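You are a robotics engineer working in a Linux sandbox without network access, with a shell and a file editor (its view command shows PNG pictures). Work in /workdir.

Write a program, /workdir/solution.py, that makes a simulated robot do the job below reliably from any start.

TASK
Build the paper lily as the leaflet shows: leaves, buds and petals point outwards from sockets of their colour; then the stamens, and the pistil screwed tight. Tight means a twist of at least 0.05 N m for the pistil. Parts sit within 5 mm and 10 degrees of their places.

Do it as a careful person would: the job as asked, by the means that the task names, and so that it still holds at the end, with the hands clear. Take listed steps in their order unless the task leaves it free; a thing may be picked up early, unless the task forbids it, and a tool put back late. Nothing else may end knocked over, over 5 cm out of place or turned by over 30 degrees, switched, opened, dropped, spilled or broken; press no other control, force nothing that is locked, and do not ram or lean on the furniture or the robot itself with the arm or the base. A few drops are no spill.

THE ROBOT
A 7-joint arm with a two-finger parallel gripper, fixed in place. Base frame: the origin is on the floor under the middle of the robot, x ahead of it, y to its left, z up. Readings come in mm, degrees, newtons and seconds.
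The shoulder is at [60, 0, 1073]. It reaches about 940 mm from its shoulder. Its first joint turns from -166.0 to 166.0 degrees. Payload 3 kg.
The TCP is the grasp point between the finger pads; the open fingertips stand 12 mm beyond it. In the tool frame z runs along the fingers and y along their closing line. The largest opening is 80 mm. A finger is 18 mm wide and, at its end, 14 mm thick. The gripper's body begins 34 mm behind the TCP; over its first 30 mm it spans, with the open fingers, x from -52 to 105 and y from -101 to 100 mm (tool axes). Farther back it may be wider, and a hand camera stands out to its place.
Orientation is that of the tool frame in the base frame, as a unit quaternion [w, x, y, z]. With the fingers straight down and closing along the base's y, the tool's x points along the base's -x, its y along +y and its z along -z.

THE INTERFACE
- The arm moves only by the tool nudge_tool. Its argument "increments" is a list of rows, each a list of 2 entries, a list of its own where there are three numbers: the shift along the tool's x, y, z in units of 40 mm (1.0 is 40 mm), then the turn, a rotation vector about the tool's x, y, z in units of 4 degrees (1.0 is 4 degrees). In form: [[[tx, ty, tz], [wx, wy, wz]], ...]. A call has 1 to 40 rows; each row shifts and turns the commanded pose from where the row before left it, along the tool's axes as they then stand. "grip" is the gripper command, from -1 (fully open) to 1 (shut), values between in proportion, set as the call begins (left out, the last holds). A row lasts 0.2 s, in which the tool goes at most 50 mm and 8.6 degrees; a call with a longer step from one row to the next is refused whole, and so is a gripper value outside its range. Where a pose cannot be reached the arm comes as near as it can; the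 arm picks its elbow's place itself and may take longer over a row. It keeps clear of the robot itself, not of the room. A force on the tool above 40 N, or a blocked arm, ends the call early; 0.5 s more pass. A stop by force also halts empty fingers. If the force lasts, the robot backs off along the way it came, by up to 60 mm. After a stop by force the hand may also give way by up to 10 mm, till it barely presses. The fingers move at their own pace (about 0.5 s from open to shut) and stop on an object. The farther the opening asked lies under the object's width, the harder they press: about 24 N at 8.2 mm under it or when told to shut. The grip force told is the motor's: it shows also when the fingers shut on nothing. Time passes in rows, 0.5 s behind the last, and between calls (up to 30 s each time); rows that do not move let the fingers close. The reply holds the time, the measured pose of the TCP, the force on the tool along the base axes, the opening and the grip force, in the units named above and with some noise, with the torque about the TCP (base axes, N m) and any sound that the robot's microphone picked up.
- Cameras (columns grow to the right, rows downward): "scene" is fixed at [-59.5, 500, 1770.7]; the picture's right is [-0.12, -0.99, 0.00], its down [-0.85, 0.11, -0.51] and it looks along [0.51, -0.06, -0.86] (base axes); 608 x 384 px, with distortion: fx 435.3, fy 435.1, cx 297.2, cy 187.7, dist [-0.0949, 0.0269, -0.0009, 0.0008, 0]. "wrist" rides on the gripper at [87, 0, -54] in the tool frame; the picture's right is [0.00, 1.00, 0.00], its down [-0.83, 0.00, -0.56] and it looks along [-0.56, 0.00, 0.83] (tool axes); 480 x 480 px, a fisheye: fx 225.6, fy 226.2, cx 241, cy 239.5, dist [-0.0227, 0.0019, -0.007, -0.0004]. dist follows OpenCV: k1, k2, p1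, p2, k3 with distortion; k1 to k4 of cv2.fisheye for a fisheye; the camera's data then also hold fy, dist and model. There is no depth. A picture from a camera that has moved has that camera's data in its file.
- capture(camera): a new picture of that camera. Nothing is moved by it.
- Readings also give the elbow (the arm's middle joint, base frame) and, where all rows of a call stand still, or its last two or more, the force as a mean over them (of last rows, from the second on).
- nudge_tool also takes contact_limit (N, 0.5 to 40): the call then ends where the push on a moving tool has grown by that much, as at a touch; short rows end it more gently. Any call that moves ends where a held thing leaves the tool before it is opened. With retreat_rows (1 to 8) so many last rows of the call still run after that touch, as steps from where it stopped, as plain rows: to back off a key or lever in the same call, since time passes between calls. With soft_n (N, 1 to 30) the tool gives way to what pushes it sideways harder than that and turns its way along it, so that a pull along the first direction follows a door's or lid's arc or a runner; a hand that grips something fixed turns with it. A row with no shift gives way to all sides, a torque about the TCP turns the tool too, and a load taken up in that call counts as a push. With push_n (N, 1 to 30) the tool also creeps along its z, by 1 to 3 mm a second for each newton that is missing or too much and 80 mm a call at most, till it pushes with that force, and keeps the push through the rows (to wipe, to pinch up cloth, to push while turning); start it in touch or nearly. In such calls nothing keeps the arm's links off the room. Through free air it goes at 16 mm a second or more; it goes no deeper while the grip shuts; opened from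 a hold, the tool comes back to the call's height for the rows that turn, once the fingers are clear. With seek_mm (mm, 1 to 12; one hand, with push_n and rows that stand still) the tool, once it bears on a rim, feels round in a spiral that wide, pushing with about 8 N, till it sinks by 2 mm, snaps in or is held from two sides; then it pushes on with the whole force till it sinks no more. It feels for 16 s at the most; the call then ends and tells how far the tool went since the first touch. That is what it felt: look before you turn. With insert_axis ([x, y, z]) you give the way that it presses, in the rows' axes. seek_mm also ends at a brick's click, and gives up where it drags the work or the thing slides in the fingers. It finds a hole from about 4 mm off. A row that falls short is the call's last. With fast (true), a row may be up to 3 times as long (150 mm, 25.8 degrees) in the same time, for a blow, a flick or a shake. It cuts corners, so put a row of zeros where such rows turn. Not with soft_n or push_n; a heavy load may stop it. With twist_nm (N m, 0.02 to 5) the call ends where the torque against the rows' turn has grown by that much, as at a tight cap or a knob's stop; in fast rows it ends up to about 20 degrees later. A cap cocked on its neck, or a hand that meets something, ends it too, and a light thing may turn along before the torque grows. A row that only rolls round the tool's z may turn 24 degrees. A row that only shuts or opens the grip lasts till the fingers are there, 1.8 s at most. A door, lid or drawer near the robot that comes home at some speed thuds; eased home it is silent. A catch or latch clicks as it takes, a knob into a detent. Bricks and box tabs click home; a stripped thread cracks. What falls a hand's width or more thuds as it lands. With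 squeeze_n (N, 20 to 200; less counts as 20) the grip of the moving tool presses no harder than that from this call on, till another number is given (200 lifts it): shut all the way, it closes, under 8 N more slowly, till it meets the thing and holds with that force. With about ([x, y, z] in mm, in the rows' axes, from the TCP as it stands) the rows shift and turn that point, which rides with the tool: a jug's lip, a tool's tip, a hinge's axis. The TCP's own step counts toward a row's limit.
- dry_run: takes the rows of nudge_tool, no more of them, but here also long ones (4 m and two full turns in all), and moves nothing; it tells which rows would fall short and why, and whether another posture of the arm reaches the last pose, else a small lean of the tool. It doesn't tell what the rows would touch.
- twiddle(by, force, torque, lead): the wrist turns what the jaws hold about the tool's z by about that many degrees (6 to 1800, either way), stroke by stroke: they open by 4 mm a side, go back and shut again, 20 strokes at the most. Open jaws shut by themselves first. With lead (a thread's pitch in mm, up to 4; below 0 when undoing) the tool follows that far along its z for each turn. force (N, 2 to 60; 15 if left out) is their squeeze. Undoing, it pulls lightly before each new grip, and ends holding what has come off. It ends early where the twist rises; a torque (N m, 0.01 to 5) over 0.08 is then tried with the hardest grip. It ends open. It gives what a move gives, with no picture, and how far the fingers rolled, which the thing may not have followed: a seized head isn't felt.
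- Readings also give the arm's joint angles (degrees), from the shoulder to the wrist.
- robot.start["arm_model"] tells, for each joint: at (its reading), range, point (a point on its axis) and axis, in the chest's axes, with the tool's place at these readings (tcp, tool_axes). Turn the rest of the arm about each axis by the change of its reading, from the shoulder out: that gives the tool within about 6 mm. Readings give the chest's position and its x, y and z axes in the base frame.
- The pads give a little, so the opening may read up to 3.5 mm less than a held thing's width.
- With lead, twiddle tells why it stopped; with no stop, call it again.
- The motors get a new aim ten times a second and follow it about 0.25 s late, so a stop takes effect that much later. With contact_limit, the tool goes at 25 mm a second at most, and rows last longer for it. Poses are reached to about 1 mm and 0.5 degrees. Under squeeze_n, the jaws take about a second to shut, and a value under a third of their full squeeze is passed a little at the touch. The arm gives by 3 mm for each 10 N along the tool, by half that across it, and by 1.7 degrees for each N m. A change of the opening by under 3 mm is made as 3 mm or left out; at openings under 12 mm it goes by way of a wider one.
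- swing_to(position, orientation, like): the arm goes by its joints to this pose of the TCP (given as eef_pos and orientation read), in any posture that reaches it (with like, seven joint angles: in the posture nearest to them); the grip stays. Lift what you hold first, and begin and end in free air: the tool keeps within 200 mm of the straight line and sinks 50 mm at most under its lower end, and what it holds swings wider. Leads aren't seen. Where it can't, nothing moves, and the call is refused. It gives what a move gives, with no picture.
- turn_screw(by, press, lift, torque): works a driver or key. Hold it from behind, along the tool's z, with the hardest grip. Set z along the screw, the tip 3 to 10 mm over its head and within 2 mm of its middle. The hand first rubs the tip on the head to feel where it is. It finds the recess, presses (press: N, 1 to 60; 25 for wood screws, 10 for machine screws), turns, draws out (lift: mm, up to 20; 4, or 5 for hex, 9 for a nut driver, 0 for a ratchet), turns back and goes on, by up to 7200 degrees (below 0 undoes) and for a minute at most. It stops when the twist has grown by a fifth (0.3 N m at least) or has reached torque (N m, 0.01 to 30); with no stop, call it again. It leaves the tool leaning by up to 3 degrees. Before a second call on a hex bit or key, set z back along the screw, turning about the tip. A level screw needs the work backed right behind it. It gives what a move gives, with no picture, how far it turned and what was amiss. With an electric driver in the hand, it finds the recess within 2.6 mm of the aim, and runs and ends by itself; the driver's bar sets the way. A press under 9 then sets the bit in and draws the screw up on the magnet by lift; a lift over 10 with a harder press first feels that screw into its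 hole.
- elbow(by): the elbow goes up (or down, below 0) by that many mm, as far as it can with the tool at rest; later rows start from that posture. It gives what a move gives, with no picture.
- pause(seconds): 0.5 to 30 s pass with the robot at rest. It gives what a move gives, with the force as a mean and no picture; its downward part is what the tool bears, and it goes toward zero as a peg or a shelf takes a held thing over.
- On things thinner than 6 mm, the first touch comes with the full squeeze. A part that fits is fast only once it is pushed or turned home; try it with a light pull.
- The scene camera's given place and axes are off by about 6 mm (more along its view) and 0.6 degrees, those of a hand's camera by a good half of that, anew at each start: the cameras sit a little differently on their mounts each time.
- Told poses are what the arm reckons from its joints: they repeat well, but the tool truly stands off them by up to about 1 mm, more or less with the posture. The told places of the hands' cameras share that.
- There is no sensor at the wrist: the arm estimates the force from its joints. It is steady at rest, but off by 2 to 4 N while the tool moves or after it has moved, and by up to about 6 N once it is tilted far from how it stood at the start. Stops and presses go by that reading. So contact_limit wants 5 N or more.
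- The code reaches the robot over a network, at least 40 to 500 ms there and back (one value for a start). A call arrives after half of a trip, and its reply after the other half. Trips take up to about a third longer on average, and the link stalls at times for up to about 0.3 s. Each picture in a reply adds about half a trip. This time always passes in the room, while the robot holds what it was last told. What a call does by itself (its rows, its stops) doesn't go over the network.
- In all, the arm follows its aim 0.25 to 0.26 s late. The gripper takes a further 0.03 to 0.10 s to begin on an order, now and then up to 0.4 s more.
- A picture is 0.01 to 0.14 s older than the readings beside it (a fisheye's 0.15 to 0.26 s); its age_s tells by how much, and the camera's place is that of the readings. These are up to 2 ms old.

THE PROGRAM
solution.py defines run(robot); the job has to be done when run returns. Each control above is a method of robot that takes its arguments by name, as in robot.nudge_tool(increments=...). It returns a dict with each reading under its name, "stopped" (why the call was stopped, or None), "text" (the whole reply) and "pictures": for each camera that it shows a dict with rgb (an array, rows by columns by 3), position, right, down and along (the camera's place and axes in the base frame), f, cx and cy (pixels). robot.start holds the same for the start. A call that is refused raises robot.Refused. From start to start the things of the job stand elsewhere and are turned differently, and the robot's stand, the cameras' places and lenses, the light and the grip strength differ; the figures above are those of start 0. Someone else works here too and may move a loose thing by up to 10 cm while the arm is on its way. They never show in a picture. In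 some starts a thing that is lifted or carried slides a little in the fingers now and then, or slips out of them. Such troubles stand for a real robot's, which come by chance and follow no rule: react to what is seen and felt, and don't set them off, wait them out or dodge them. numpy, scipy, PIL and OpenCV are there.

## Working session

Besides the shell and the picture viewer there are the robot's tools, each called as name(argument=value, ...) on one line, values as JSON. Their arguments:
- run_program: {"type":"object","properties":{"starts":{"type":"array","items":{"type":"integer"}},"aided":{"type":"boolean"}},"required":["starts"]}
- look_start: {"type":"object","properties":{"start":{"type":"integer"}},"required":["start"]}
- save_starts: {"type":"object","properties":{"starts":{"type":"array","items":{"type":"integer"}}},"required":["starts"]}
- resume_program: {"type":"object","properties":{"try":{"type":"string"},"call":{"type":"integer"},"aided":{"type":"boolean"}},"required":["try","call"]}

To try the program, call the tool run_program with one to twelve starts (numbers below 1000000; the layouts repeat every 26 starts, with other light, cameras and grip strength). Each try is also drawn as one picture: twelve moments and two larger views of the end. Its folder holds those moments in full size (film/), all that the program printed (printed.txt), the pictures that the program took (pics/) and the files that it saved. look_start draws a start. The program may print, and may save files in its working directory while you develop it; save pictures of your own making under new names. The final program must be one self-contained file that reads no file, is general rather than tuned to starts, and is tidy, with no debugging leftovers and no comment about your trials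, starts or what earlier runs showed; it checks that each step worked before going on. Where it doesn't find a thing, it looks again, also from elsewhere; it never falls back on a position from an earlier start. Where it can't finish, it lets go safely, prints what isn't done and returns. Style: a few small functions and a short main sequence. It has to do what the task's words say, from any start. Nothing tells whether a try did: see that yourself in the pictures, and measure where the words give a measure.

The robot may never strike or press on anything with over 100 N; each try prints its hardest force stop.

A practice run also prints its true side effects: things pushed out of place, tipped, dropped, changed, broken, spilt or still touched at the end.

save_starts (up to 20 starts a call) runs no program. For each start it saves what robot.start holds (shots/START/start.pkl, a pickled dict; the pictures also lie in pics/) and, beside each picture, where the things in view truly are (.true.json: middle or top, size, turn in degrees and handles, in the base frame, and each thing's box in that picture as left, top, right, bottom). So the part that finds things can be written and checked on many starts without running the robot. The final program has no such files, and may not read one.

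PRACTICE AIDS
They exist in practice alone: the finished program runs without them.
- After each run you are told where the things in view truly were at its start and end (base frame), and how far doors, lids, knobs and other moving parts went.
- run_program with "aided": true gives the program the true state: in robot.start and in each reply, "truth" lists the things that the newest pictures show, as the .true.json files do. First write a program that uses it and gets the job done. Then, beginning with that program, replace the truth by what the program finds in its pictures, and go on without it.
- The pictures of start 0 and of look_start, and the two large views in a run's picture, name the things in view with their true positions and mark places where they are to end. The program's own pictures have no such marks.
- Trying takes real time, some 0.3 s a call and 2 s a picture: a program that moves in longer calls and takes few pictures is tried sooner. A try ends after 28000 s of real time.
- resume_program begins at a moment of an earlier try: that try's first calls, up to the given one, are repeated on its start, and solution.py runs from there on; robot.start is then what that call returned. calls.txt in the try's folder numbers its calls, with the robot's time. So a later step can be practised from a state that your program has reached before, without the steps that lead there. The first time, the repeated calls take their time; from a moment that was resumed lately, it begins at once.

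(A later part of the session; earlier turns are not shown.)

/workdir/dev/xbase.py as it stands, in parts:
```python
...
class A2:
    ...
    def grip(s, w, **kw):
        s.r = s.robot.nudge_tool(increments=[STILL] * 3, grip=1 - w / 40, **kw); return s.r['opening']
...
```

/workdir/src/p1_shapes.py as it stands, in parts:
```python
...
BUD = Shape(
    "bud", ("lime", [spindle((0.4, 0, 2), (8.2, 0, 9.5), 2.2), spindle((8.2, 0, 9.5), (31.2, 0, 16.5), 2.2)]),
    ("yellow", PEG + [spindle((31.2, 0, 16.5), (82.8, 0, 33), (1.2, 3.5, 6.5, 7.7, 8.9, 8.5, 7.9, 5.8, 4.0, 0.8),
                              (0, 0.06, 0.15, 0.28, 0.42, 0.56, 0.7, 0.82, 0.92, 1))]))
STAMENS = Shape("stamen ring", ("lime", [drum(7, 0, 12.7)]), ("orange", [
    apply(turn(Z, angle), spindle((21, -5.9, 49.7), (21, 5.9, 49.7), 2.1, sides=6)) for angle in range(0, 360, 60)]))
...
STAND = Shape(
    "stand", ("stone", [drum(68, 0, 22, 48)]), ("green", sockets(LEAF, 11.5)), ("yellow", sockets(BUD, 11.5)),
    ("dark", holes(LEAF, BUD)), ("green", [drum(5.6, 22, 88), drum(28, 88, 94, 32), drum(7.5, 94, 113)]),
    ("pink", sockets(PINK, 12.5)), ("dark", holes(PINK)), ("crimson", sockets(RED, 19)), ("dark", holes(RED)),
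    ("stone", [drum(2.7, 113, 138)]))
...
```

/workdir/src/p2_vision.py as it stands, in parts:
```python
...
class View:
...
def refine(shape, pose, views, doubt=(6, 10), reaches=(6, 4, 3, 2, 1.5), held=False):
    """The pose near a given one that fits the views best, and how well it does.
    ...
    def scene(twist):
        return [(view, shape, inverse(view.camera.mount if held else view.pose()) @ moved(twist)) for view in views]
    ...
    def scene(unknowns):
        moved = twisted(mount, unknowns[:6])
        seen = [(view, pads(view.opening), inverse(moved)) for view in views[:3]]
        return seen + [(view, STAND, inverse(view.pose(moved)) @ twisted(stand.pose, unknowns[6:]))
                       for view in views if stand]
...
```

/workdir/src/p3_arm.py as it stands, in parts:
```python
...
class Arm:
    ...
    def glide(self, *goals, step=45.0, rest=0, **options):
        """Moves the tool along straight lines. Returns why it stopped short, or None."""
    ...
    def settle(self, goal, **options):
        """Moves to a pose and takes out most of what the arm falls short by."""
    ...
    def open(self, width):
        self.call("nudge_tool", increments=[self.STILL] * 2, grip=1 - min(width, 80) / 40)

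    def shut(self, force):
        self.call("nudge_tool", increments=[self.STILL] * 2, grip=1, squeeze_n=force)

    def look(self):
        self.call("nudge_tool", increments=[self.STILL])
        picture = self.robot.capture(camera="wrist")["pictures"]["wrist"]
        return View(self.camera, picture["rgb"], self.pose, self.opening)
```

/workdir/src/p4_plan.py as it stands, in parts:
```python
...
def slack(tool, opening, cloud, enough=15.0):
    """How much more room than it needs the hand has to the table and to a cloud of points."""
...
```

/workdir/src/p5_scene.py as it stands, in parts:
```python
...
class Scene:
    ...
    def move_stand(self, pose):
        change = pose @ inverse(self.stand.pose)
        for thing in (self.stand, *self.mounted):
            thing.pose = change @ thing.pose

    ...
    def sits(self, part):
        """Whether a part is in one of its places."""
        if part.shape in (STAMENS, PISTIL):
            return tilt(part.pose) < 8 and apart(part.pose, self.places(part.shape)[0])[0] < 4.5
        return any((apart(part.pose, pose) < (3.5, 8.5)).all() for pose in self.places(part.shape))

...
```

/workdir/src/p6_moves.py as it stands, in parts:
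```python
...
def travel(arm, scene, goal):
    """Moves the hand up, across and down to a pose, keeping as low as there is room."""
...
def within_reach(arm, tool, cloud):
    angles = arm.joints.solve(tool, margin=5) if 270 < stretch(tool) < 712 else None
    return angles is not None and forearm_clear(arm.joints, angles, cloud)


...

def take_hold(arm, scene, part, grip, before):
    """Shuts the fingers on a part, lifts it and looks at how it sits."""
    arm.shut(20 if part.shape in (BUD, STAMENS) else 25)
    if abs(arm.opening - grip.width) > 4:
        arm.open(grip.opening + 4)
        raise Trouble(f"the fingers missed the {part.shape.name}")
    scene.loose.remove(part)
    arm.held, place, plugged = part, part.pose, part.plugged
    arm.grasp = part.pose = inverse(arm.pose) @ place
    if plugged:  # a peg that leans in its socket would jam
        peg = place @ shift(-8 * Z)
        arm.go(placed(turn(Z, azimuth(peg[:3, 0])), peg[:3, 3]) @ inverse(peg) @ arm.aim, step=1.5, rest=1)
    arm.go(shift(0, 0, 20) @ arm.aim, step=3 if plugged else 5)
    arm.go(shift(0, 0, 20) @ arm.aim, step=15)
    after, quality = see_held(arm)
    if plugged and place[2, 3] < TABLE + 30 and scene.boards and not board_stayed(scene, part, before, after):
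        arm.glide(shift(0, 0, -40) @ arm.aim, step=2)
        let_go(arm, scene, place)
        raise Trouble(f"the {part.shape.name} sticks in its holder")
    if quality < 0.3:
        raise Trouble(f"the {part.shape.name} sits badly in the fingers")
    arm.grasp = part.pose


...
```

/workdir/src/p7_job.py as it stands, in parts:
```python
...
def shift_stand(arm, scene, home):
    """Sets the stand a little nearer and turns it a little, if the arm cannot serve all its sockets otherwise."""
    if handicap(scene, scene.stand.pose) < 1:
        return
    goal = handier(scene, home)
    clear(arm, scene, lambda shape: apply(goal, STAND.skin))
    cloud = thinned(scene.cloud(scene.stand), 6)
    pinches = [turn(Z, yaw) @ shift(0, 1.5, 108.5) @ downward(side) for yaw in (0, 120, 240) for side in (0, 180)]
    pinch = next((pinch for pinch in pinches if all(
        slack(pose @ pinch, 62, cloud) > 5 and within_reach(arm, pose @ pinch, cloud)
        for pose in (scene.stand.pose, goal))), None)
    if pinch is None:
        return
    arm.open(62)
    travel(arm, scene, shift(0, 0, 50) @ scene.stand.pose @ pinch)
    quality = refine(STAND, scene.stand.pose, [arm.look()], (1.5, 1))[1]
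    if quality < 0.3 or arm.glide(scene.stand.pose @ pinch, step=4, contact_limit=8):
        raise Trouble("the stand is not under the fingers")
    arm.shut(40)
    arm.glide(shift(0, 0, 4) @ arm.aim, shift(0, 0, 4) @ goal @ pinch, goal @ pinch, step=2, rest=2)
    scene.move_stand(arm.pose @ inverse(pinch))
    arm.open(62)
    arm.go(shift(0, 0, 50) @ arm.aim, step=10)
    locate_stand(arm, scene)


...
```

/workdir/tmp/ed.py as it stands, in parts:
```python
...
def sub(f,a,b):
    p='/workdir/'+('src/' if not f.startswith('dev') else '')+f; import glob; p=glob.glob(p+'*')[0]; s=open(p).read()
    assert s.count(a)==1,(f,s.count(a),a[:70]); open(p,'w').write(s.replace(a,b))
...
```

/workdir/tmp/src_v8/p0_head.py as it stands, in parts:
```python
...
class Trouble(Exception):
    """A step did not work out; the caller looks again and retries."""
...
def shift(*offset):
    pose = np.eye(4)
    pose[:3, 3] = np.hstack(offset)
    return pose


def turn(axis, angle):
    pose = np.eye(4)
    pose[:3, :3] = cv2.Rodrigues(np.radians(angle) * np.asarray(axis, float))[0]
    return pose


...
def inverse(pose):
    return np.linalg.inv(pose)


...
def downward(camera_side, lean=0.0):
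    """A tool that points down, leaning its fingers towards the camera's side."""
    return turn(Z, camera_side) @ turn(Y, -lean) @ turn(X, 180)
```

```bash
cd /workdir && grep -n "def plugged" -A4 src/*.py; grep -n "def opening" -B6 -A4 src/p4_plan.py; cat > tmp/e.py <<'EOF'
from ed import *
sub('p6','''def take_hold(arm, scene, part, grip, before):
    """Shuts the fingers on a part, lifts it and looks at how it sits."""
    arm.shut(20 if part.shape in (BUD, STAMENS) else 25)
    if abs(arm.opening - grip.width) > 4:
        arm.open(grip.opening + 4)
        raise Trouble(f"the fingers missed the {part.shape.name}")
    scene.loose.remove(part)
''','''def pinch(arm, part, grip):
    """Shuts the fingers on a part; once more and a little higher, if their tips catch the rim of its socket."""
    force = 20 if part.shape in (BUD, STAMENS) else 25
    arm.shut(force)
    if part.plugged and arm.opening > grip.width + 1.5:
        arm.open(grip.opening)
        arm.settle(shift(0, 0, 1.2) @ arm.pose)
        arm.shut(force)
    if abs(arm.opening - grip.width) > 4:
        arm.open(grip.opening + 4)
        raise Trouble(f"the fingers missed the {part.shape.name}")


def take_hold(arm, scene, part, grip, before):
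    """Takes a part, lifts it and looks at how it sits."""
    pinch(arm, part, grip)
    scene.loose.remove(part)
''')
sub('p7','''    pinches = [turn(Z, yaw) @ shift(0, 1.5, 108.5) @ downward(side) for yaw in (0, 120, 240) for side in (0, 180)]
    pinch = next((pinch for pinch in pinches if all(
        slack(pose @ pinch, 62, cloud) > 5 and within_reach(arm, pose @ pinch, cloud)
        for pose in (scene.stand.pose, goal))), None)
    if pinch is None:
        return
    arm.open(62)
    travel(arm, scene, shift(0, 0, 50) @ scene.stand.pose @ pinch)
    quality = refine(STAND, scene.stand.pose, [arm.look()], (1.5, 1))[1]
    if quality < 0.3 or arm.glide(scene.stand.pose @ pinch, step=4, contact_limit=8):
        raise Trouble("the stand is not under the fingers")
    arm.shut(40)
    arm.glide(shift(0, 0, 4) @ arm.aim, shift(0, 0, 4) @ goal @ pinch, goal @ pinch, step=2, rest=2)
    scene.move_stand(arm.pose @ inverse(pinch))
''','''    holds = [turn(Z, yaw) @ shift(0, 1.5, 108.5) @ downward(side) for yaw in (0, 120, 240) for side in (0, 180)]
    hold = next((hold for hold in holds if all(
        slack(pose @ hold, 62, cloud) > 5 and within_reach(arm, pose @ hold, cloud)
        for pose in (scene.stand.pose, goal))), None)
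    if hold is None:
        return
    arm.open(62)
    travel(arm, scene, shift(0, 0, 50) @ scene.stand.pose @ hold)
    quality = refine(STAND, scene.stand.pose, [arm.look()], (1.5, 1))[1]
    if quality < 0.3 or arm.glide(scene.stand.pose @ hold, step=4, contact_limit=8):
        raise Trouble("the stand is not under the fingers")
    arm.shut(40)
    arm.glide(shift(0, 0, 4) @ arm.aim, shift(0, 0, 4) @ goal @ hold, goal @ hold, step=2, rest=2)
    scene.move_stand(arm.pose @ inverse(hold))
''')
EOF
cd tmp && python3 e.py; cd ..; grep -n "\bpinch\b" src/*.py; ./mk
```

```text
src/p1_shapes.py:165:    def plugged(self):
src/p1_shapes.py-166-        """Whether it stands with its peg in a socket."""
src/p1_shapes.py-167-        return self.shape not in LEADS and tilt(self.pose) < 10
src/p1_shapes.py-168-
src/p1_shapes.py-169-    @property
8-    tool: np.ndarray
9-    width: float
10-    cost: float
11-    room: float = 13  # how much wider the fingers open to get round the part
12-
13-    @property
14:    def opening(self):
15-        return self.width + self.room
16-
17-
18-def collar_grips(shape):
src/p6_moves.py:247:def pinch(arm, part, grip):
src/p6_moves.py:262:    pinch(arm, part, grip)
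2038 solution.py
```

```bash
cd /workdir && cat src/p4_plan.py src/p5_scene.py
```

```text
# ---------------------------------------------------------------- grips

@dataclass(eq=False)
class Grip:
    """The tool's pose in a part's frame, the width between the pads, and how poor a choice it is."""
    tool: np.ndarray
    width: float
    cost: float
    room: float = 13  # how much wider the fingers open to get round the part

    @property
    def opening(self):
        return self.width + self.room


def collar_grips(shape):
    """Pinches of the collar with a corner of the pads, which leave the blade untouched.

    The shallow ones stay above the rim of a socket; the rolled ones are for a part that lies on its side.
    """
    sheet = shape.skin[(shape.skin[:, 0] > 2) & (abs(shape.skin[:, :2]).max(1) > 4.4)]
    rolled = [(26, 9.2, 8), (30, 9.4, 6), (35, 9.8, 6), (40, 10.2, 6),
              (60, 6.3, 10), (75, 9.2, 10), (90, 9.2, 10), (110, 9.2, 10)]
    kinds = [(0, None, 13), (0, 9.2, 13)] + [(side * roll, *rest) for side in (1, -1) for roll, *rest in rolled]
    for (roll, depth, room), lean, side in product(kinds, range(-48, 49, 6), (0, 180)):
        depth = depth or 10.3 + max(lean / 20, -lean / 10)
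        axes = turn(X, roll) @ turn(Y, lean) @ turn(Z, side) @ turn(X, 180)
        pinched = np.vstack(PEG if abs(roll) > 50 else PEG[1:]) @ axes[:3, :3]
        middle, width = (pinched.max(0) + pinched.min(0)) / 2, np.ptp(pinched[:, 1])
        outward = 1 if side == 0 else -1
        x, y, z = (sheet @ axes[:3, :3] - middle * Y).T
        blade = np.min(outward * x[(abs(y) > width / 2 - 0.5) & (z + depth < 13.4)], initial=99)
        offset = max(np.clip(lean / 3, 0, 6), 10.4 - blade)
        tool = axes @ shift(-outward * offset, middle[1], -depth)
        blinding = max(0, 25 - np.linalg.norm(shape.skin - apply(tool, LENS), axis=1).min())
        if offset < 8.6 and depth < 12.3 and blinding < 10:
            cost = (min(abs(roll) / 5, 3 + abs(roll) / 10) + 2 * max(0, depth - 9.2) + max(0, offset - 7)
                    + abs(lean) / 40 + blinding / 4)
            yield Grip(tool, width, cost, room)


def peg_grips():
    """Pinches of the peg alone, for a part that lies upside down."""
    for lean, side in product(range(-60, 61, 10), (0, 180)):
        axes = turn(Y, lean) @ turn(Z, side)
        depth = 13 - (PEG[1] @ axes[:3, 2]).min()
        yield Grip(axes @ shift((-9 * Z @ axes[:3, 0]), 0, -depth), 5.9, 12 + abs(lean) / 20)


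def round_grips(shape):
    """Pinches across the anthers or the pistil's head; with a corner of the pads for a part that lies on its side."""
    height, depth, width = (49.7, 8, 46) if shape is STAMENS else (60.6, 6, 15.8)
    kinds = [(30, 0, depth, 0)] + ([(0, 0, depth, 4)] if shape is STAMENS else [(30, side, 8.5, 3) for side in (5, -5)])
    for (first, offset, depth, cost), yaw, lean in product(kinds, range(0, 360, 60), range(-90, 91, 10)):
        axes = turn(Z, first + yaw) @ turn(Y, lean) @ turn(X, 180)
        yield Grip(shift(0, 0, height) @ axes @ shift(offset, 0, -depth), width, cost + abs(lean) / 10)


@lru_cache
def grips(shape):
    down = turn(X, 180)
    if shape is BUD:
        head = shift(52.5, 0, 23.3) @ turn(Y, -17.7)
        found = [Grip(head @ turn(X, spin) @ turn(Y, lean) @ turn(Z, side) @ down @ shift(0, 0, -7 - abs(lean) / 12),
                      17, 3 + abs(lean) / 15 + 3 * (side == 0) + 10 * np.cos(np.radians(spin)) ** 2)
                 for spin, lean, side in product(range(0, 360, 10), range(-45, 46, 15), (0, 180))]
        found += [replace(grip, cost=grip.cost + 3 * (grip.tool[0, 0] > 0))  # the head would be too near the lens
                  for grip in collar_grips(shape) if abs(grip.tool[1, 1]) > 0.99]
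    elif shape in (STAMENS, PISTIL):
        found = round_grips(shape)
    else:
        found = [*collar_grips(shape), *peg_grips()]
    return sorted(found, key=lambda grip: grip.cost)


# ---------------------------------------------------------------- room for the hand

RELEASE = 5  # how much wider than a part the fingers open to let it go
HOVER = 30  # how far back along the fingers the hand pauses before a grip and after it
REGRIP = 4  # the cost of putting a part down on the way


@lru_cache
def hand(opening):
    """The hand's blocks as (corners, bounding planes, distance to keep)."""
    blocks = [(corners, 1.0) for corners in fingers(opening)] + [(corners, 2.5) for corners in PALM]
    return [(corners, np.unique(ConvexHull(corners).equations.round(5), axis=0), keep) for corners, keep in blocks]


def slack(tool, opening, cloud, enough=15.0):
    """How much more room than it needs the hand has to the table and to a cloud of points."""
    blocks = hand(round(opening, 1))
    least = min([enough] + [(corners @ tool[2, :3]).min() + tool[2, 3] - TABLE - keep for corners, _, keep in blocks])
    if least < -1.5:
        return least
    x, y, z = local = tool[:3, :3].T @ (cloud - tool[:3, 3]).T
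    for corners, planes, keep in blocks:
        low, high = corners.min(0) - least - keep, corners.max(0) + least + keep
        near = local[:, (z > low[2]) & (z < high[2]) & (x > low[0]) & (x < high[0]) & (y > low[1]) & (y < high[1])]
        if near.size:
            least = min(least, (planes[:, :3] @ near + planes[:, 3:]).max(0).min() - keep)
    return least


def grounded(shape, pose):
    """A pose raised or lowered till the shape rests on the table."""
    return shift(0, 0, TABLE - apply(pose, shape.corners)[:, 2].min()) @ pose


def thinned(cloud, grain):
    return cloud[np.unique(np.floor(cloud / grain) @ (1, 1e3, 1e6), return_index=True)[1]]


def gap_in_plan(points, cloud):
    return cKDTree(cloud[:, :2]).query(points[:, :2])[0].min(initial=np.inf)


def forearm_clear(joints, angles, cloud, mast=160):
    """Whether the forearm, and its plate that stands out beside the wrist, keep off the table and a cloud of points."""
    _, (points,), (axes,) = joints.forward(angles[None])
    spine = np.linspace(points[3], [points[5], points[5] + 85 * axes[5]], 8).reshape(-1, 3)
    high = cloud[cloud[:, 2] > spine[:, 2].min() - 75]
    return (spine[:, 2].min() > TABLE + 80 and np.linalg.norm(spine[:, :2] - MAST, axis=1).min() > mast
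            and np.linalg.norm(high[:, None] - spine, axis=2).min(initial=99) > 75)


def remembered(method):
    """Makes a site work out each answer for a grip only once."""
    def ask(site, grip):
        if (method, grip) not in site.answers:
            site.answers[method, grip] = method(site, grip)
        return site.answers[method, grip]
    return ask


class Site:
    """A pose of a part, and what it costs to take it from there or to put it there with each grip."""

    def __init__(self, shape, pose, cloud, joints, socket=None, cost=0, fall=None):
        self.shape, self.pose, self.joints, self.cost = shape, pose, joints, cost
        self.socket = socket  # the stand or the holder that takes the part here, if any
        self.seat = socket and inverse(socket.pose) @ pose
        self.fall = fall  # the site to which a part falls that is let go here, if any
        distance = np.linalg.norm(cloud - apply(pose, grips(shape)[0].tool[:3, 3]), axis=1)
        self.far = thinned(cloud[distance < 500], 12)
        self.others = np.vstack([cloud[distance < 50], thinned(cloud[(distance >= 50) & (distance < 300)], 4)])
        self.skin = apply(pose, shape.skin)
        self.all = np.vstack([self.others, self.skin])
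        self.answers = {}

    @cached_property
    def covered(self):
        """Whether the part lies on the table under something that it would brush on its way up."""
        low, high = np.percentile(self.skin[:, 2], (0, 100))
        return low < TABLE + 15 and gap_in_plan(self.others[self.others[:, 2] > max(high, TABLE + 24)], self.skin) < 2

    def strain(self, grip):
        return max(0, abs(stretch(self.pose @ grip.tool) - 495) - 195) / 10

    @remembered
    def effort(self, grip):
        """How awkward it is for the arm to come from above and hold the hand there."""
        tool = self.pose @ grip.tool
        if any(slack(shift(0, 0, height) @ tool @ shift(0, 0, -back), grip.width, self.others, 0) < -1
               for height, back in product(range(25, 200, 25), (0, HOVER))):
            return np.inf
        angles = self.joints.solve(tool, margin=8)
        if angles is None or abs(angles[2]) > 50 or not forearm_clear(self.joints, angles, self.far):
            return np.inf
        leeway = np.minimum(angles - self.joints.low, self.joints.high - angles)[4:].min()
        return abs(angles[2]) / 25 + max(0, 25 - leeway) / 15 + max(0, abs(angles[4]) - 60) / 60

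    @remembered
    def take(self, grip):
        tool = self.pose @ grip.tool
        if tool[2, 2] > -0.5 or self.strain(grip) > 2.5 or self.covered:
            return np.inf
        room = slack(tool, grip.opening, self.all, 3)
        if room < -0.7 or slack(tool, grip.width, self.others, 0) < -0.7 or any(
                slack(tool @ shift(0, 0, -back), grip.opening, self.all, 0) < 0 for back in (12, HOVER)):
            return np.inf
        return (3 - room) / 2 + self.strain(grip) + 2 * (1 + tool[2, 2])

    @remembered
    def gap(self, grip):
        """How far above its place the part has to be let go, for the hand to fit."""
        most = 1.5 if self.shape in (STAMENS, PISTIL) else 7 if self.socket else 20
        lowest = -0.8 if self.socket else 0

        def fits(height, back=0):
            tool = shift(0, 0, height) @ self.pose @ grip.tool @ shift(0, 0, -back)
            return slack(tool, grip.width + RELEASE, self.others, lowest) >= lowest
        if not (fits(most) and fits(most, 15) and fits(most, HOVER) and fits(most + 12) and fits(most + 35)):
            return np.inf
        low, high = -0.5, most
        while high - low > 0.3:
            low, high = (low, (low + high) / 2) if fits((low + high) / 2) else ((low + high) / 2, high)
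        return max(high, 0)

    def put(self, grip):
        tool, squareness = self.pose @ grip.tool, abs(grip.tool[1, 1])
        if tool[2, 2] > 0.35 or self.strain(grip) > 2:
            return np.inf
        if self.socket and (grip.tool[2, 2] > 0.35 or self.shape in RESTING and squareness < 0.7):  # the peg is covered
            return np.inf
        gap = self.gap(grip)
        if self.socket:
            return self.cost + gap / 4 + 1.5 * max(0, gap - 5) + self.strain(grip)
        topples = self.shape in RESTING and squareness < 0.98 and tilt(self.pose) < 25
        return self.cost + gap / 4 + 6 * topples + self.strain(grip)


@dataclass
class Move:
    cost: float = np.inf
    grip: Grip = None
    target: Site = None


def best_move(source, targets, choice, limit=np.inf):
    """The best way to bring a part from one site to any of some others, with a choice of grips."""
    best = Move(limit)
    for grip in choice:
        if grip.cost < best.cost and grip.cost + source.take(grip) < best.cost:
            for target in targets:
                cost = grip.cost + source.take(grip)
                cost += target.put(grip) if cost + target.cost < best.cost else np.inf
                cost += source.effort(grip) if cost < best.cost else np.inf
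                cost += target.effort(grip) if cost < best.cost else np.inf
                if cost < best.cost:
                    best = Move(cost, grip, target)
    return best


def first_move(source, seats, stops, choice):
    """The first move of the best way to a seat: straight there, or by a stop where the grip is changed."""
    best, every = best_move(source, seats, choice), grips(source.shape)
    least = min([20] + [grip.cost + seat.put(grip) for grip in every if grip.cost < 6 for seat in seats])
    for stop in stops if best.cost > REGRIP + least + 2 else ():
        first = best_move(source, [stop], choice, best.cost - REGRIP - least - 2)
        if first.grip:
            first.cost += REGRIP + best_move(stop.fall or stop, seats, every, 30).cost
            best = min(best, first, key=lambda move: move.cost)
    return best


# ---------------------------------------------------------------- what is known of the table

class Scene:
    def __init__(self, joints):
        self.joints, self.top, self.stand = joints, None, None
        self.furniture, self.loose, self.mounted = [], [], []

    @property
    def boards(self):
        return [thing for thing in self.furniture if thing.shape is BOARD]

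    @property
    def bare(self):
        """The table as a map, with what may jut out over its edge and without the leaflet."""
        return footprint(FLOOR_PLAN[self.top], 30) & ~footprint(self.furniture[0].skin, 5)

    def things(self, *without):
        every = [self.stand, *self.furniture, *self.loose, *self.mounted]
        return [thing for thing in every if thing and thing not in without]

    def cloud(self, *without):
        return np.vstack([np.zeros(3)] + [thing.skin for thing in self.things(*without)])

    def missing(self, shape):
        return len(SEATS[shape]) - sum(part.shape is shape for part in self.mounted)

    def spare(self, shape):
        return [part for part in self.loose if part.shape is shape]

    def flower(self):
        """The stand and what is mounted on it, as one shape."""
        groups = [(colour, [apply(inverse(self.stand.pose) @ thing.pose, piece) for piece in pieces])
                  for thing in (self.stand, *self.mounted) for colour, pieces in thing.shape.layers]
        return Shape("flower", *sorted(groups, key=lambda group: np.vstack(group[1])[:, 2].mean()))

    def move_stand(self, pose):
        change = pose @ inverse(self.stand.pose)
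        for thing in (self.stand, *self.mounted):
            thing.pose = change @ thing.pose

    def move_board(self, board, pose):
        back = inverse(board.pose)
        for thing in self.furniture:
            if (abs(apply(back, thing.middle)) < 110).all():
                thing.pose = pose @ back @ thing.pose

    def follow(self, views, spot):
        """Measures the stand and the boards anew if they are next to a spot; what is on them goes along."""
        if np.linalg.norm((spot - self.stand.middle)[:2]) < 130:
            pose, quality = track(self.flower(), self.stand.pose, views, (2, 2, 0.1, 0.02, 0.02, 2))
            if quality > 0.45:
                self.move_stand(pose)
                self.review(views)
        for board in self.boards:
            if gap_in_plan(spot[None], board.skin) < 90:
                pose, quality = track(BOARD, board.pose, views, FLAT)
                if quality < 0.15:
                    self.furniture.remove(board)
                elif quality > 0.4:
                    self.move_board(board, pose)

    def review(self, views):
        """Counts mounted parts as loose again whose colour is missing where they should show."""
        for part in list(self.mounted):
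            cover = self.things(part, *self.furniture)
            if agreement(part.shape, part.pose[None], [view.behind(*cover) for view in views])[0] < -0.12:
                self.mounted.remove(part)
                self.loose.append(part)

    def places(self, shape):
        """The free poses on the stand that are meant for a shape."""
        yaws = range(0, 360, 60) if shape in (STAMENS, PISTIL) else [0]
        poses = [self.stand.pose @ seat @ turn(Z, yaw) for seat in SEATS[shape] for yaw in yaws]
        return [pose for pose in poses if all(apart(pose, part.pose)[0] > 7 for part in self.mounted)]

    def finished(self, shapes):
        """The surface of the parts of some shapes, as they will sit on the stand."""
        return np.vstack([np.zeros(3)] + [apply(self.stand.pose @ seat, shape.skin)
                                          for shape in shapes for seat in SEATS[shape]])

    def sits(self, part):
        """Whether a part is in one of its places."""
        if part.shape in (STAMENS, PISTIL):
            return tilt(part.pose) < 8 and apart(part.pose, self.places(part.shape)[0])[0] < 4.5
        return any((apart(part.pose, pose) < (3.5, 8.5)).all() for pose in self.places(part.shape))

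    def mount(self, part):
        place = min(self.places(part.shape), key=lambda pose: apart(part.pose, pose)[0])
        part.pose = placed(part.pose, place[:3, 3])
        self.loose.remove(part)
        self.mounted.append(part)

    def source(self, part):
        return Site(part.shape, part.pose, self.cloud(part), self.joints)

    def seats(self, part, shape=None):
        """The sites on the stand that are meant for a part, or for parts of another shape."""
        cloud = self.cloud(part)
        return [Site(part.shape, pose, cloud, self.joints, self.stand) for pose in self.places(shape or part.shape)]

    def holders(self, part):
        """The sites in the empty holders on the boards."""
        cloud = self.cloud(part)
        others = cKDTree(self.cloud(part, *self.furniture[1:]))
        for holder, yaw in product(self.furniture, range(0, 360, 90)):
            pose = holder.pose @ turn(Z, yaw)
            if holder.shape is HOLDER and others.query(apply(pose, part.shape.corners))[0].min() > 12:
                yield Site(part.shape, pose, cloud, self.joints, holder, 0.5 + apart(pose, part.pose)[0] / 500)

    def spots(self, cloud):
        """A few roomy places on the table, within easy reach and away from the flower."""
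        free = self.top & (np.linalg.norm((FLOOR_PLAN - self.stand.pose[:3, 3])[..., :2], axis=-1) > 190)
        free[cell_of(cloud)] = False
        merit = np.minimum(ndimage.distance_transform_edt(free) * CELL, 90) - 0.3 * np.maximum(
            abs(radius(FLOOR_PLAN) - 560) - 90, 0) - 200 * ~footprint(FLOOR_PLAN[self.top], -90)
        for _ in range(3):
            spot = FLOOR_PLAN[peak(merit)]
            merit[footprint(spot[None], 80)] = -np.inf
            yield spot

    def rests(self, part):
        """Sites on the table for a part: as it lies best, just as it is, or on its tip so that it falls upright."""
        shape, cloud = part.shape, self.cloud(part)
        plan, places = cKDTree(cloud[:, :2]), list(product(self.spots(cloud), CHANCE.uniform(0, 60) + np.r_[:360:60]))

        def sites(attitude, cost):
            poses = (grounded(shape, shift(spot) @ turn(Z, yaw) @ attitude @ shift(-shape.middle))
                     for spot, yaw in places)
            return [Site(shape, pose, cloud, self.joints, cost=cost + apart(pose, part.pose)[0] / 1000)
                    for pose in poses if plan.query(apply(pose, shape.corners)[:, :2])[0].min() > 12]
        yield from (upright := sites(turn(Y, RESTING[shape]), 1) if shape in RESTING else [])
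        yield from (site for attitude in STEADY.get(shape, ()) for site in sites(attitude, 2))
        yield from sites(turn(Z, -azimuth(part.pose[:3, 0])) @ placed(part.pose, 0 * Z), 4 if shape in RESTING else 15)
        tip = shape.corners[shape.corners[:, 0].argmax()]
        for angle, site in product((40, 62), upright):
            pose = grounded(shape, site.pose @ pivoted(tip, Y, angle))
            yield Site(shape, pose, cloud, self.joints, cost=site.cost + 4 + angle / 20, fall=site)

    def stops(self, part):
        """Sites where a part can be put down for a new grip. A bud stands up only in the socket of a petal."""
        if part.shape is BUD:
            yield from self.seats(part, RED) + self.seats(part, PINK)
        if part.shape in RESTING:
            yield from self.holders(part)
            upright = turn(Z, azimuth(part.pose[:3, 0])) @ turn(Y, RESTING[part.shape])
            pose, cloud = grounded(part.shape, placed(upright, part.pose[:3, 3])), self.cloud(part)
            corners = apply(pose, part.shape.corners)
            if gap_in_plan(corners, cloud) > 8 and footprint(FLOOR_PLAN[self.top], -25)[cell_of(corners)].all():
                yield Site(part.shape, pose, cloud, self.joints, cost=0.5)
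        yield from self.rests(part)
```

run_program(starts=[131,132,133,134,135,136])

```text
start 131: the program ran to its end; ended at 2285 s after 1305 calls; force stops 0; side effects: none; picture: runs/046_start131/film.png
truly, at the start (base frame, mm): flower stand middle [311.0, 391.0, 809.0], turned 63.0 degrees; paper leaf middle [3.0, 668.0, 749.0], turned -52.0 degrees; paper leaf middle [296.0, 846.0, 745.0], turned -45.0 degrees; paper leaf middle [316.0, 637.0, 745.0], turned -48.0 degrees; paper bud middle [639.0, -37.0, 747.0], turned 32.0 degrees; paper bud middle [554.0, 63.0, 750.0], turned -91.0 degrees; pink petal middle [43.0, 782.0, 749.0], turned -52.0 degrees; pink petal middle [166.0, 477.0, 749.0], turned 85.0 degrees; pink petal middle [402.0, 522.0, 745.0], turned -115.0 degrees; red petal middle [528.0, 396.0, 746.0], turned 41.0 degrees; red petal middle [583.0, 270.0, 773.0], turned 44.0 degrees; red petal middle [636.0, 217.0, 773.0], turned 44.0 degrees; stamen ring middle [776.0, 281.0, 766.0], turned 142.0 degrees; pistil middle [462.0, 173.0, 783.0], turned -136.0 degrees; peg board middle [98.0, 599.0, 750.0], turned -42.0 degrees
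truly, at the end (base frame, mm): flower stand middle [311.0, 392.0, 809.0], turned 63.0 degrees; paper leaf middle [395.0, 447.0, 780.0], turned 33.0 degrees; paper leaf middle [317.0, 291.0, 780.0], turned -87.0 degrees; paper leaf middle [222.0, 437.0, 780.0], turned 153.0 degrees; paper bud middle [237.0, 343.0, 786.0], turned -147.0 degrees; paper bud middle [306.0, 480.0, 786.0], turned 93.0 degrees; pink petal middle [368.0, 428.0, 852.0], turned 33.0 degrees; pink petal middle [315.0, 325.0, 852.0], turned -87.0 degrees; pink petal middle [251.0, 422.0, 852.0], turned 153.0 degrees; red petal middle [367.0, 364.0, 865.0], turned -27.0 degrees; red petal middle [308.0, 454.0, 865.0], turned 93.0 degrees; red petal middle [259.0, 357.0, 865.0], turned -147.0 degrees; stamen ring middle [311.0, 392.0, 879.0], turned -59.0 degrees; pistil middle [311.0, 392.0, 902.0], turned 140.0 degrees; peg board middle [98.0, 599.0, 750.0], turned -42.0 degrees; leaflet middle [564.0, 643.0, 873.0], turned -49.0 degrees
mounted 13 calls 1305 cpu 124 MB 287 troubles 4

start 132: the program ran to its end; ended at 2111 s after 1220 calls; force stops 0; side effects: none; picture: runs/046_start132/film.png
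truly, at the start (base frame, mm): flower stand middle [629.0, 290.0, 809.0], turned 41.0 degrees; paper leaf middle [188.0, 647.0, 745.0], turned 19.0 degrees; paper leaf middle [477.0, 357.0, 745.0], turned 58.0 degrees; paper leaf middle [320.0, 560.0, 749.0], turned -101.0 degrees; paper bud middle [587.0, -89.0, 738.0], turned 50.0 degrees; paper bud middle [734.0, -134.0, 747.0], turned 124.0 degrees; pink petal middle [370.0, 729.0, 745.0], turned -163.0 degrees; pink petal middle [484.0, 496.0, 745.0], turned 79.0 degrees; pink petal middle [334.0, 277.0, 745.0], turned 64.0 degrees; red petal middle [529.0, 77.0, 746.0], turned -104.0 degrees; red petal middle [890.0, 150.0, 746.0], turned 165.0 degrees; red petal middle [818.0, 19.0, 756.0], turned 163.0 degrees; stamen ring middle [441.0, 237.0, 766.0], turned 53.0 degrees; pistil middle [629.0, 14.0, 783.0], turned -135.0 degrees; peg board middle [247.0, 460.0, 750.0], turned -45.0 degrees
truly, at the end (base frame, mm): flower stand middle [629.0, 289.0, 809.0], turned 41.0 degrees; paper leaf middle [596.0, 194.0, 780.0], turned -109.0 degrees; paper leaf middle [563.0, 365.0, 780.0], turned 131.0 degrees; paper leaf middle [728.0, 309.0, 780.0], turned 11.0 degrees; paper bud middle [542.0, 273.0, 786.0], turned -169.0 degrees; paper bud middle [657.0, 373.0, 786.0], turned 71.0 degrees; pink petal middle [607.0, 226.0, 852.0], turned -109.0 degrees; pink petal middle [695.0, 302.0, 852.0], turned 11.0 degrees; pink petal middle [585.0, 340.0, 852.0], turned 131.0 degrees; red petal middle [649.0, 349.0, 865.0], turned 71.0 degrees; red petal middle [670.0, 242.0, 865.0], turned -49.0 degrees; red petal middle [568.0, 277.0, 865.0], turned -169.0 degrees; stamen ring middle [629.0, 289.0, 879.0], turned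 153.0 degrees; pistil middle [629.0, 289.0, 902.0], turned -116.0 degrees; leaflet middle [746.0, 489.0, 873.0], turned -43.0 degrees; peg board middle [671.0, 33.0, 750.0], turned -44.0 degrees
mounted 13 calls 1220 cpu 137 MB 286 troubles 3

start 133: the program ran to its end; ended at 3097 s after 1951 calls; force stops 0; side effects: none; picture: runs/046_start133/film.png
truly, at the start (base frame, mm): flower stand middle [600.0, 297.0, 809.0], turned -134.0 degrees; paper leaf middle [596.0, 608.0, 745.0], turned 116.0 degrees; paper leaf middle [138.0, 490.0, 745.0], turned -62.0 degrees; paper leaf middle [284.0, 390.0, 749.0], turned 62.0 degrees; paper bud middle [693.0, 161.0, 750.0], turned 153.0 degrees; paper bud middle [787.0, -138.0, 750.0], turned -71.0 degrees; pink petal middle [629.0, 444.0, 745.0], turned -21.0 degrees; pink petal middle [408.0, 330.0, 745.0], turned -175.0 degrees; pink petal middle [519.0, 540.0, 745.0], turned -166.0 degrees; red petal middle [489.0, 201.0, 746.0], turned 81.0 degrees; red petal middle [881.0, 187.0, 746.0], turned -11.0 degrees; red petal middle [914.0, -71.0, 746.0], turned 3.0 degrees; stamen ring middle [757.0, 355.0, 766.0], turned 40.0 degrees; pistil middle [695.0, -17.0, 783.0], turned -130.0 degrees; peg board middle [298.0, 500.0, 750.0], turned -42.0 degrees
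truly, at the end (base frame, mm): flower stand middle [599.0, 296.0, 809.0], turned -135.0 degrees; paper leaf middle [502.0, 271.0, 780.0], turned -165.0 degrees; paper leaf middle [625.0, 393.0, 780.0], turned 75.0 degrees; paper leaf middle [670.0, 225.0, 780.0], turned -45.0 degrees; paper bud middle [684.0, 319.0, 786.0], turned 15.0 degrees; paper bud middle [576.0, 211.0, 786.0], turned -105.0 degrees; pink petal middle [534.0, 279.0, 852.0], turned -165.0 degrees; pink petal middle [617.0, 361.0, 852.0], turned 75.0 degrees; pink petal middle [646.0, 248.0, 852.0], turned -45.0 degrees; red petal middle [582.0, 236.0, 865.0], turned -105.0 degrees; red petal middle [659.0, 312.0, 865.0], turned 15.0 degrees; red petal middle [555.0, 341.0, 865.0], turned 135.0 degrees; stamen ring middle [599.0, 296.0, 879.0], turned -78.0 degrees; pistil middle [599.0, 296.0, 902.0], turned -13.0 degrees; leaflet middle [875.0, 466.0, 873.0], turned -47.0 degrees; peg board middle [297.0, 499.0, 750.0], turned -42.0 degrees
mounted 13 calls 1951 cpu 166 MB 322 troubles 13

start 134: the program ran to its end; ended at 2575 s after 1423 calls; force stops 0; side effects: lily bud on the floor; picture: runs/046_start134/film.png
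truly, at the start (base frame, mm): flower stand middle [635.0, 343.0, 809.0], turned 117.0 degrees; paper leaf middle [255.0, 707.0, 745.0], turned 133.0 degrees; paper leaf middle [306.0, 296.0, 745.0], turned 129.0 degrees; paper leaf middle [527.0, 497.0, 745.0], turned -149.0 degrees; paper bud middle [660.0, 235.0, 747.0], turned -79.0 degrees; paper bud middle [588.0, 18.0, 747.0], turned -46.0 degrees; pink petal middle [494.0, 298.0, 745.0], turned -42.0 degrees; pink petal middle [496.0, 572.0, 745.0], turned 55.0 degrees; pink petal middle [469.0, 188.0, 745.0], turned -129.0 degrees; red petal middle [566.0, 150.0, 746.0], turned -53.0 degrees; red petal middle [829.0, 269.0, 746.0], turned 62.0 degrees; red petal middle [854.0, -3.0, 751.0], turned 177.0 degrees; stamen ring middle [817.0, -143.0, 766.0], turned 125.0 degrees; pistil middle [700.0, 14.0, 783.0], turned -135.0 degrees; peg board middle [742.0, 35.0, 750.0], turned -45.0 degrees
truly, at the end (base frame, mm): flower stand middle [636.0, 343.0, 809.0], turned 117.0 degrees; paper leaf middle [546.0, 297.0, 780.0], turned -153.0 degrees; paper leaf middle [720.0, 288.0, 780.0], turned -33.0 degrees; paper leaf middle [641.0, 443.0, 780.0], turned 87.0 degrees; paper bud middle [561.0, 391.0, 786.0], turned 147.0 degrees; pink petal middle [550.0, 115.0, 745.0], turned -5.0 degrees; pink petal middle [496.0, 572.0, 745.0], turned 55.0 degrees; pink petal middle [469.0, 188.0, 745.0], turned -129.0 degrees; red petal middle [411.0, 652.0, 746.0], turned 103.0 degrees; red petal middle [176.0, 644.0, 746.0], turned 108.0 degrees; red petal middle [854.0, -3.0, 751.0], turned 177.0 degrees; stamen ring middle [817.0, -143.0, 766.0], turned 125.0 degrees; pistil middle [700.0, 14.0, 783.0], turned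 -135.0 degrees; leaflet middle [812.0, 549.0, 873.0], turned -46.0 degrees; peg board middle [742.0, 35.0, 750.0], turned -45.0 degrees; peg board middle [318.0, 460.0, 750.0], turned -45.0 degrees
Stopped: no bud is to be seen. Not done: 1 x bud, 3 x pink petal, 3 x red petal, 1 x stamen ring, 1 x pistil.
mounted 4 calls 1423 cpu 154 MB 348 troubles 15

start 135: the program ran to its end; ended at 2624 s after 1497 calls; force stops 0; side effects: none; picture: runs/046_start135/film.png
truly, at the start (base frame, mm): flower stand middle [542.0, 289.0, 809.0], turned -114.0 degrees; paper leaf middle [305.0, 261.0, 745.0], turned -49.0 degrees; paper leaf middle [416.0, 184.0, 745.0], turned -137.0 degrees; paper leaf middle [130.0, 596.0, 745.0], turned 17.0 degrees; paper bud middle [489.0, 72.0, 747.0], turned -82.0 degrees; paper bud middle [859.0, -21.0, 747.0], turned 90.0 degrees; pink petal middle [320.0, 687.0, 745.0], turned -169.0 degrees; pink petal middle [442.0, 405.0, 745.0], turned 23.0 degrees; pink petal middle [124.0, 417.0, 752.0], turned 81.0 degrees; red petal middle [469.0, 92.0, 746.0], turned -104.0 degrees; red petal middle [768.0, -148.0, 746.0], turned 174.0 degrees; red petal middle [660.0, 184.0, 746.0], turned -34.0 degrees; stamen ring middle [726.0, 8.0, 775.0], turned 92.0 degrees; pistil middle [629.0, 14.0, 783.0], turned -135.0 degrees; peg board middle [247.0, 460.0, 750.0], turned -45.0 degrees
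truly, at the end (base frame, mm): flower stand middle [542.0, 289.0, 809.0], turned -114.0 degrees; paper leaf middle [461.0, 230.0, 780.0], turned -144.0 degrees; paper leaf middle [531.0, 389.0, 780.0], turned 96.0 degrees; paper leaf middle [634.0, 249.0, 780.0], turned -24.0 degrees; paper bud middle [613.0, 342.0, 786.0], turned 36.0 degrees; paper bud middle [552.0, 201.0, 786.0], turned -84.0 degrees; pink petal middle [488.0, 250.0, 852.0], turned -144.0 degrees; pink petal middle [604.0, 262.0, 852.0], turned -24.0 degrees; pink petal middle [535.0, 356.0, 852.0], turned 96.0 degrees; red petal middle [549.0, 227.0, 865.0], turned -84.0 degrees; red petal middle [593.0, 326.0, 865.0], turned 36.0 degrees; red petal middle [485.0, 314.0, 865.0], turned 156.0 degrees; stamen ring middle [542.0, 289.0, 879.0], turned 62.0 degrees; pistil middle [542.0, 289.0, 902.0], turned -132.0 degrees; leaflet middle [816.0, 422.0, 873.0], turned -37.0 degrees; peg board middle [247.0, 459.0, 750.0], turned -45.0 degrees
mounted 13 calls 1497 cpu 153 MB 285 troubles 7

start 136: the program ran to its end; ended at 1919 s after 1207 calls; force stops 0; side effects: none; picture: runs/046_start136/film.png
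truly, at the start (base frame, mm): flower stand middle [497.0, 340.0, 809.0], turned -147.0 degrees; paper leaf middle [179.0, 349.0, 749.0], turned 108.0 degrees; paper leaf middle [405.0, 251.0, 745.0], turned -48.0 degrees; paper leaf middle [147.0, 585.0, 745.0], turned 61.0 degrees; paper bud middle [548.0, 198.0, 747.0], turned 21.0 degrees; paper bud middle [738.0, -77.0, 750.0], turned -53.0 degrees; pink petal middle [330.0, 741.0, 745.0], turned 131.0 degrees; pink petal middle [386.0, 640.0, 745.0], turned -121.0 degrees; pink petal middle [411.0, 554.0, 745.0], turned 49.0 degrees; red petal middle [681.0, 323.0, 746.0], turned -137.0 degrees; red petal middle [848.0, 123.0, 746.0], turned 12.0 degrees; red petal middle [765.0, 30.0, 773.0], turned 44.0 degrees; stamen ring middle [510.0, 34.0, 775.0], turned 7.0 degrees; pistil middle [591.0, -13.0, 783.0], turned -136.0 degrees; peg board middle [634.0, 8.0, 750.0], turned -46.0 degrees
truly, at the end (base frame, mm): flower stand middle [497.0, 340.0, 809.0], turned -147.0 degrees; paper leaf middle [552.0, 255.0, 780.0], turned -57.0 degrees; paper leaf middle [544.0, 429.0, 780.0], turned 63.0 degrees; paper leaf middle [397.0, 335.0, 780.0], turned -177.0 degrees; paper bud middle [586.0, 344.0, 786.0], turned 3.0 degrees; paper bud middle [457.0, 261.0, 786.0], turned -117.0 degrees; pink petal middle [534.0, 284.0, 852.0], turned -57.0 degrees; pink petal middle [528.0, 400.0, 852.0], turned 63.0 degrees; pink petal middle [430.0, 337.0, 852.0], turned -177.0 degrees; red petal middle [560.0, 343.0, 865.0], turned 3.0 degrees; red petal middle [469.0, 284.0, 865.0], turned -117.0 degrees; red petal middle [463.0, 392.0, 865.0], turned 123.0 degrees; stamen ring middle [498.0, 340.0, 879.0], turned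 -36.0 degrees; pistil middle [497.0, 340.0, 902.0], turned -40.0 degrees; leaflet middle [777.0, 489.0, 873.0], turned -43.0 degrees; peg board middle [247.0, 459.0, 750.0], turned -45.0 degrees
mounted 13 calls 1207 cpu 118 MB 286 troubles 2
```

```bash
cd /workdir; ./tr 046; grep -n "advance\|TROUBLE\|carry\|DROP\|SOUND\|inspect ->" runs/046_start134/log.txt | cut -d: -f2- | cut -c1-150 | sed -n '20,120p'
```

```text
046_start131 moves 23: 
046_start132 moves 21: c294 fingers meet something on way to bud;
046_start133 moves 38: c69 red slipped;c171 red gone;c399 leaf slipped;c453 leaf gone;c493 leaf slipped;c582 leaf slipped;c627 leaf gone;c850 fingers meet something on way to bud;c1114 pink slipped;c1496 red slipped;c1662 red slipped;c1778 stamen ring slipped;c1820 stamen ring gone;
046_start134 moves 20: c389 fingers meet something on way to bud;c425 fingers meet something on way to bud;c453 fingers meet something on way to bud;c482 fingers meet something on way to bud;c745 fingers meet something on way to bud;c849 bud gone;c908 no bud is to be seen;c983 no bud is to be seen;c1056 no bud is to be seen;c1115 no bud is to be seen;c1177 no bud is to be seen;c1235 no bud is to be seen;c1304 no bud is to be seen;c1362 no bud is to be seen;c1422 no bud is to be seen;
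046_start135 moves 30: c409 fingers meet something on way to bud;c769 red slipped;c908 red slipped;c951 red gone;c1036 red sits badly in fingers;c1085 red slipped;c1364 stamen ring gone;
046_start136 moves 25: c696 pink slipped;c738 fingers missed pink;
c277  advance === leaf m2 cpu63 291MB
c283    inspect -> leaf 297.4 659.4 754.2 133.8 17.0 0.2 r723 low -0.8
c283    carry 1.7 r0l18i stand(592.8 320.6 776.2 -153.0 0.1 0.0) gap 2.5
c323  advance === leaf m2 cpu64 291MB
c329    inspect -> leaf 592.7 320.5 776.7 -152.9 3.3 0.5 r574 low 22.6
c329  advance === bud m3 cpu64 291MB
c336    inspect -> bud 663.6 275.4 744.6 -79.2 -2.2 84.4 r638 low -0.1
c336    carry 21.3 r-90l0o stand(616.8 333.2 849.2 -153.0 0.1 0.0) gap 0.0
c373  advance === bud m3 cpu68 291MB
c379    inspect -> bud 89.7 512.9 744.7 64.2 -2.1 82.7 r544 low -0.1
c379    carry 19.9 r-80l45i stand(620.5 352.4 855.8 146.9 0.0 -0.0) gap 0.0
c389      TROUBLE the fingers meet something on the way to the bud
c403  advance === bud m3 cpu72 291MB
c413    inspect -> bud 568.3 53.3 745.3 -46.0 -0.2 78.9 r523 low -0.3
c413    carry 20.1 r-80l0i stand(636.7 363.5 849.4 87.1 -0.0 -0.0) gap 0.0
c425      TROUBLE the fingers meet something on the way to the bud
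c438  advance === bud m3 cpu75 291MB
c445    inspect -> bud 568.2 53.5 745.1 -46.1 -0.1 79.1 r523 low -0.5
c445    carry 20.8 r-80l0o stand(616.8 332.8 849.1 -152.9 0.1 0.0) gap 0.0
c453      TROUBLE the fingers meet something on the way to the bud
c466  advance === bud m3 cpu78 291MB
c473    inspect -> bud 568.2 53.3 745.3 -46.1 -0.1 78.5 r523 low -0.4
c473    carry 21.7 r-80l-15o stand(616.7 333.0 849.3 -152.9 0.1 -0.0) gap 0.0
c482      TROUBLE the fingers meet something on the way to the bud
c495  advance === bud m3 cpu80 291MB
c503    inspect -> bud 89.5 513.0 745.3 64.0 -9.1 99.8 r544 low 0.1
c503    carry 19.3 r-100l45i stand(620.4 352.3 855.8 147.0 0.0 -0.0) gap 0.0
c559  advance === bud m3 cpu84 291MB
c566    inspect -> bud 619.8 352.6 856.0 146.9 2.7 -0.1 r645 low 102.0
c566    carry 5.8 r0l36i stand(595.5 368.7 776.3 147.1 0.0 -0.0) gap 1.1
c707  advance === bud m3 cpu87 291MB
c713    inspect -> bud 594.9 368.7 776.7 146.4 2.8 0.3 r635 low 22.6
c713  advance === bud m4 cpu88 291MB
c720    inspect -> bud 568.3 53.3 745.2 -46.0 0.0 79.6 r523 low -0.2
c720    carry 22.8 r-80l-15i stand(617.3 332.5 849.3 -153.0 0.0 -0.0) gap 0.0
c728  advance === bud m4 cpu90 291MB
c734    inspect -> bud 568.2 53.0 746.0 -46.1 -0.3 79.7 r523 low 0.6
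c734    carry 46.9 r-80l-30o table2(160.5 554.4 745.3 -139.7 0.0 80.0) gap 0.0
c745      TROUBLE the fingers meet something on the way to the bud
c758  advance === bud m4 cpu92 291MB
c765    inspect -> bud 568.1 53.3 744.7 -46.0 0.0 79.3 r523 low -0.8
c765    carry none
c773  advance === bud m4 cpu93 291MB
c779    inspect -> bud 568.3 53.3 745.5 -46.0 -0.7 80.5 r523 low 0.2
c779    carry none
c788  advance === bud m4 cpu94 291MB
c794    inspect -> bud 568.2 53.4 745.4 -45.9 -0.6 81.1 r523 low 0.3
c794    carry none
c804  advance === bud m4 cpu95 291MB
c810    inspect -> bud 568.1 53.2 744.9 -45.9 -1.2 81.5 r523 low -0.1
c810    carry none
c816        SOUND ['heard: thud, thud']
c819  advance === bud m4 cpu96 291MB
c849      TROUBLE the bud is not where it was
c864  advance === bud m4 cpu99 291MB
c908    TROUBLE no bud is to be seen
c926  advance === bud m4 cpu105 348MB
c983    TROUBLE no bud is to be seen
c1004  advance === bud m4 cpu112 348MB
c1056    TROUBLE no bud is to be seen
c1071  advance === bud m4 cpu118 348MB
c1115    TROUBLE no bud is to be seen
c1130  advance === bud m4 cpu124 348MB
c1177    TROUBLE no bud is to be seen
c1191  advance === bud m4 cpu130 348MB
c1235    TROUBLE no bud is to be seen
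c1250  advance === bud m4 cpu136 348MB
c1304    TROUBLE no bud is to be seen
c1318  advance === bud m4 cpu142 348MB
c1362    TROUBLE no bud is to be seen
c1377  advance === bud m4 cpu149 348MB
c1422    TROUBLE no bud is to be seen
```

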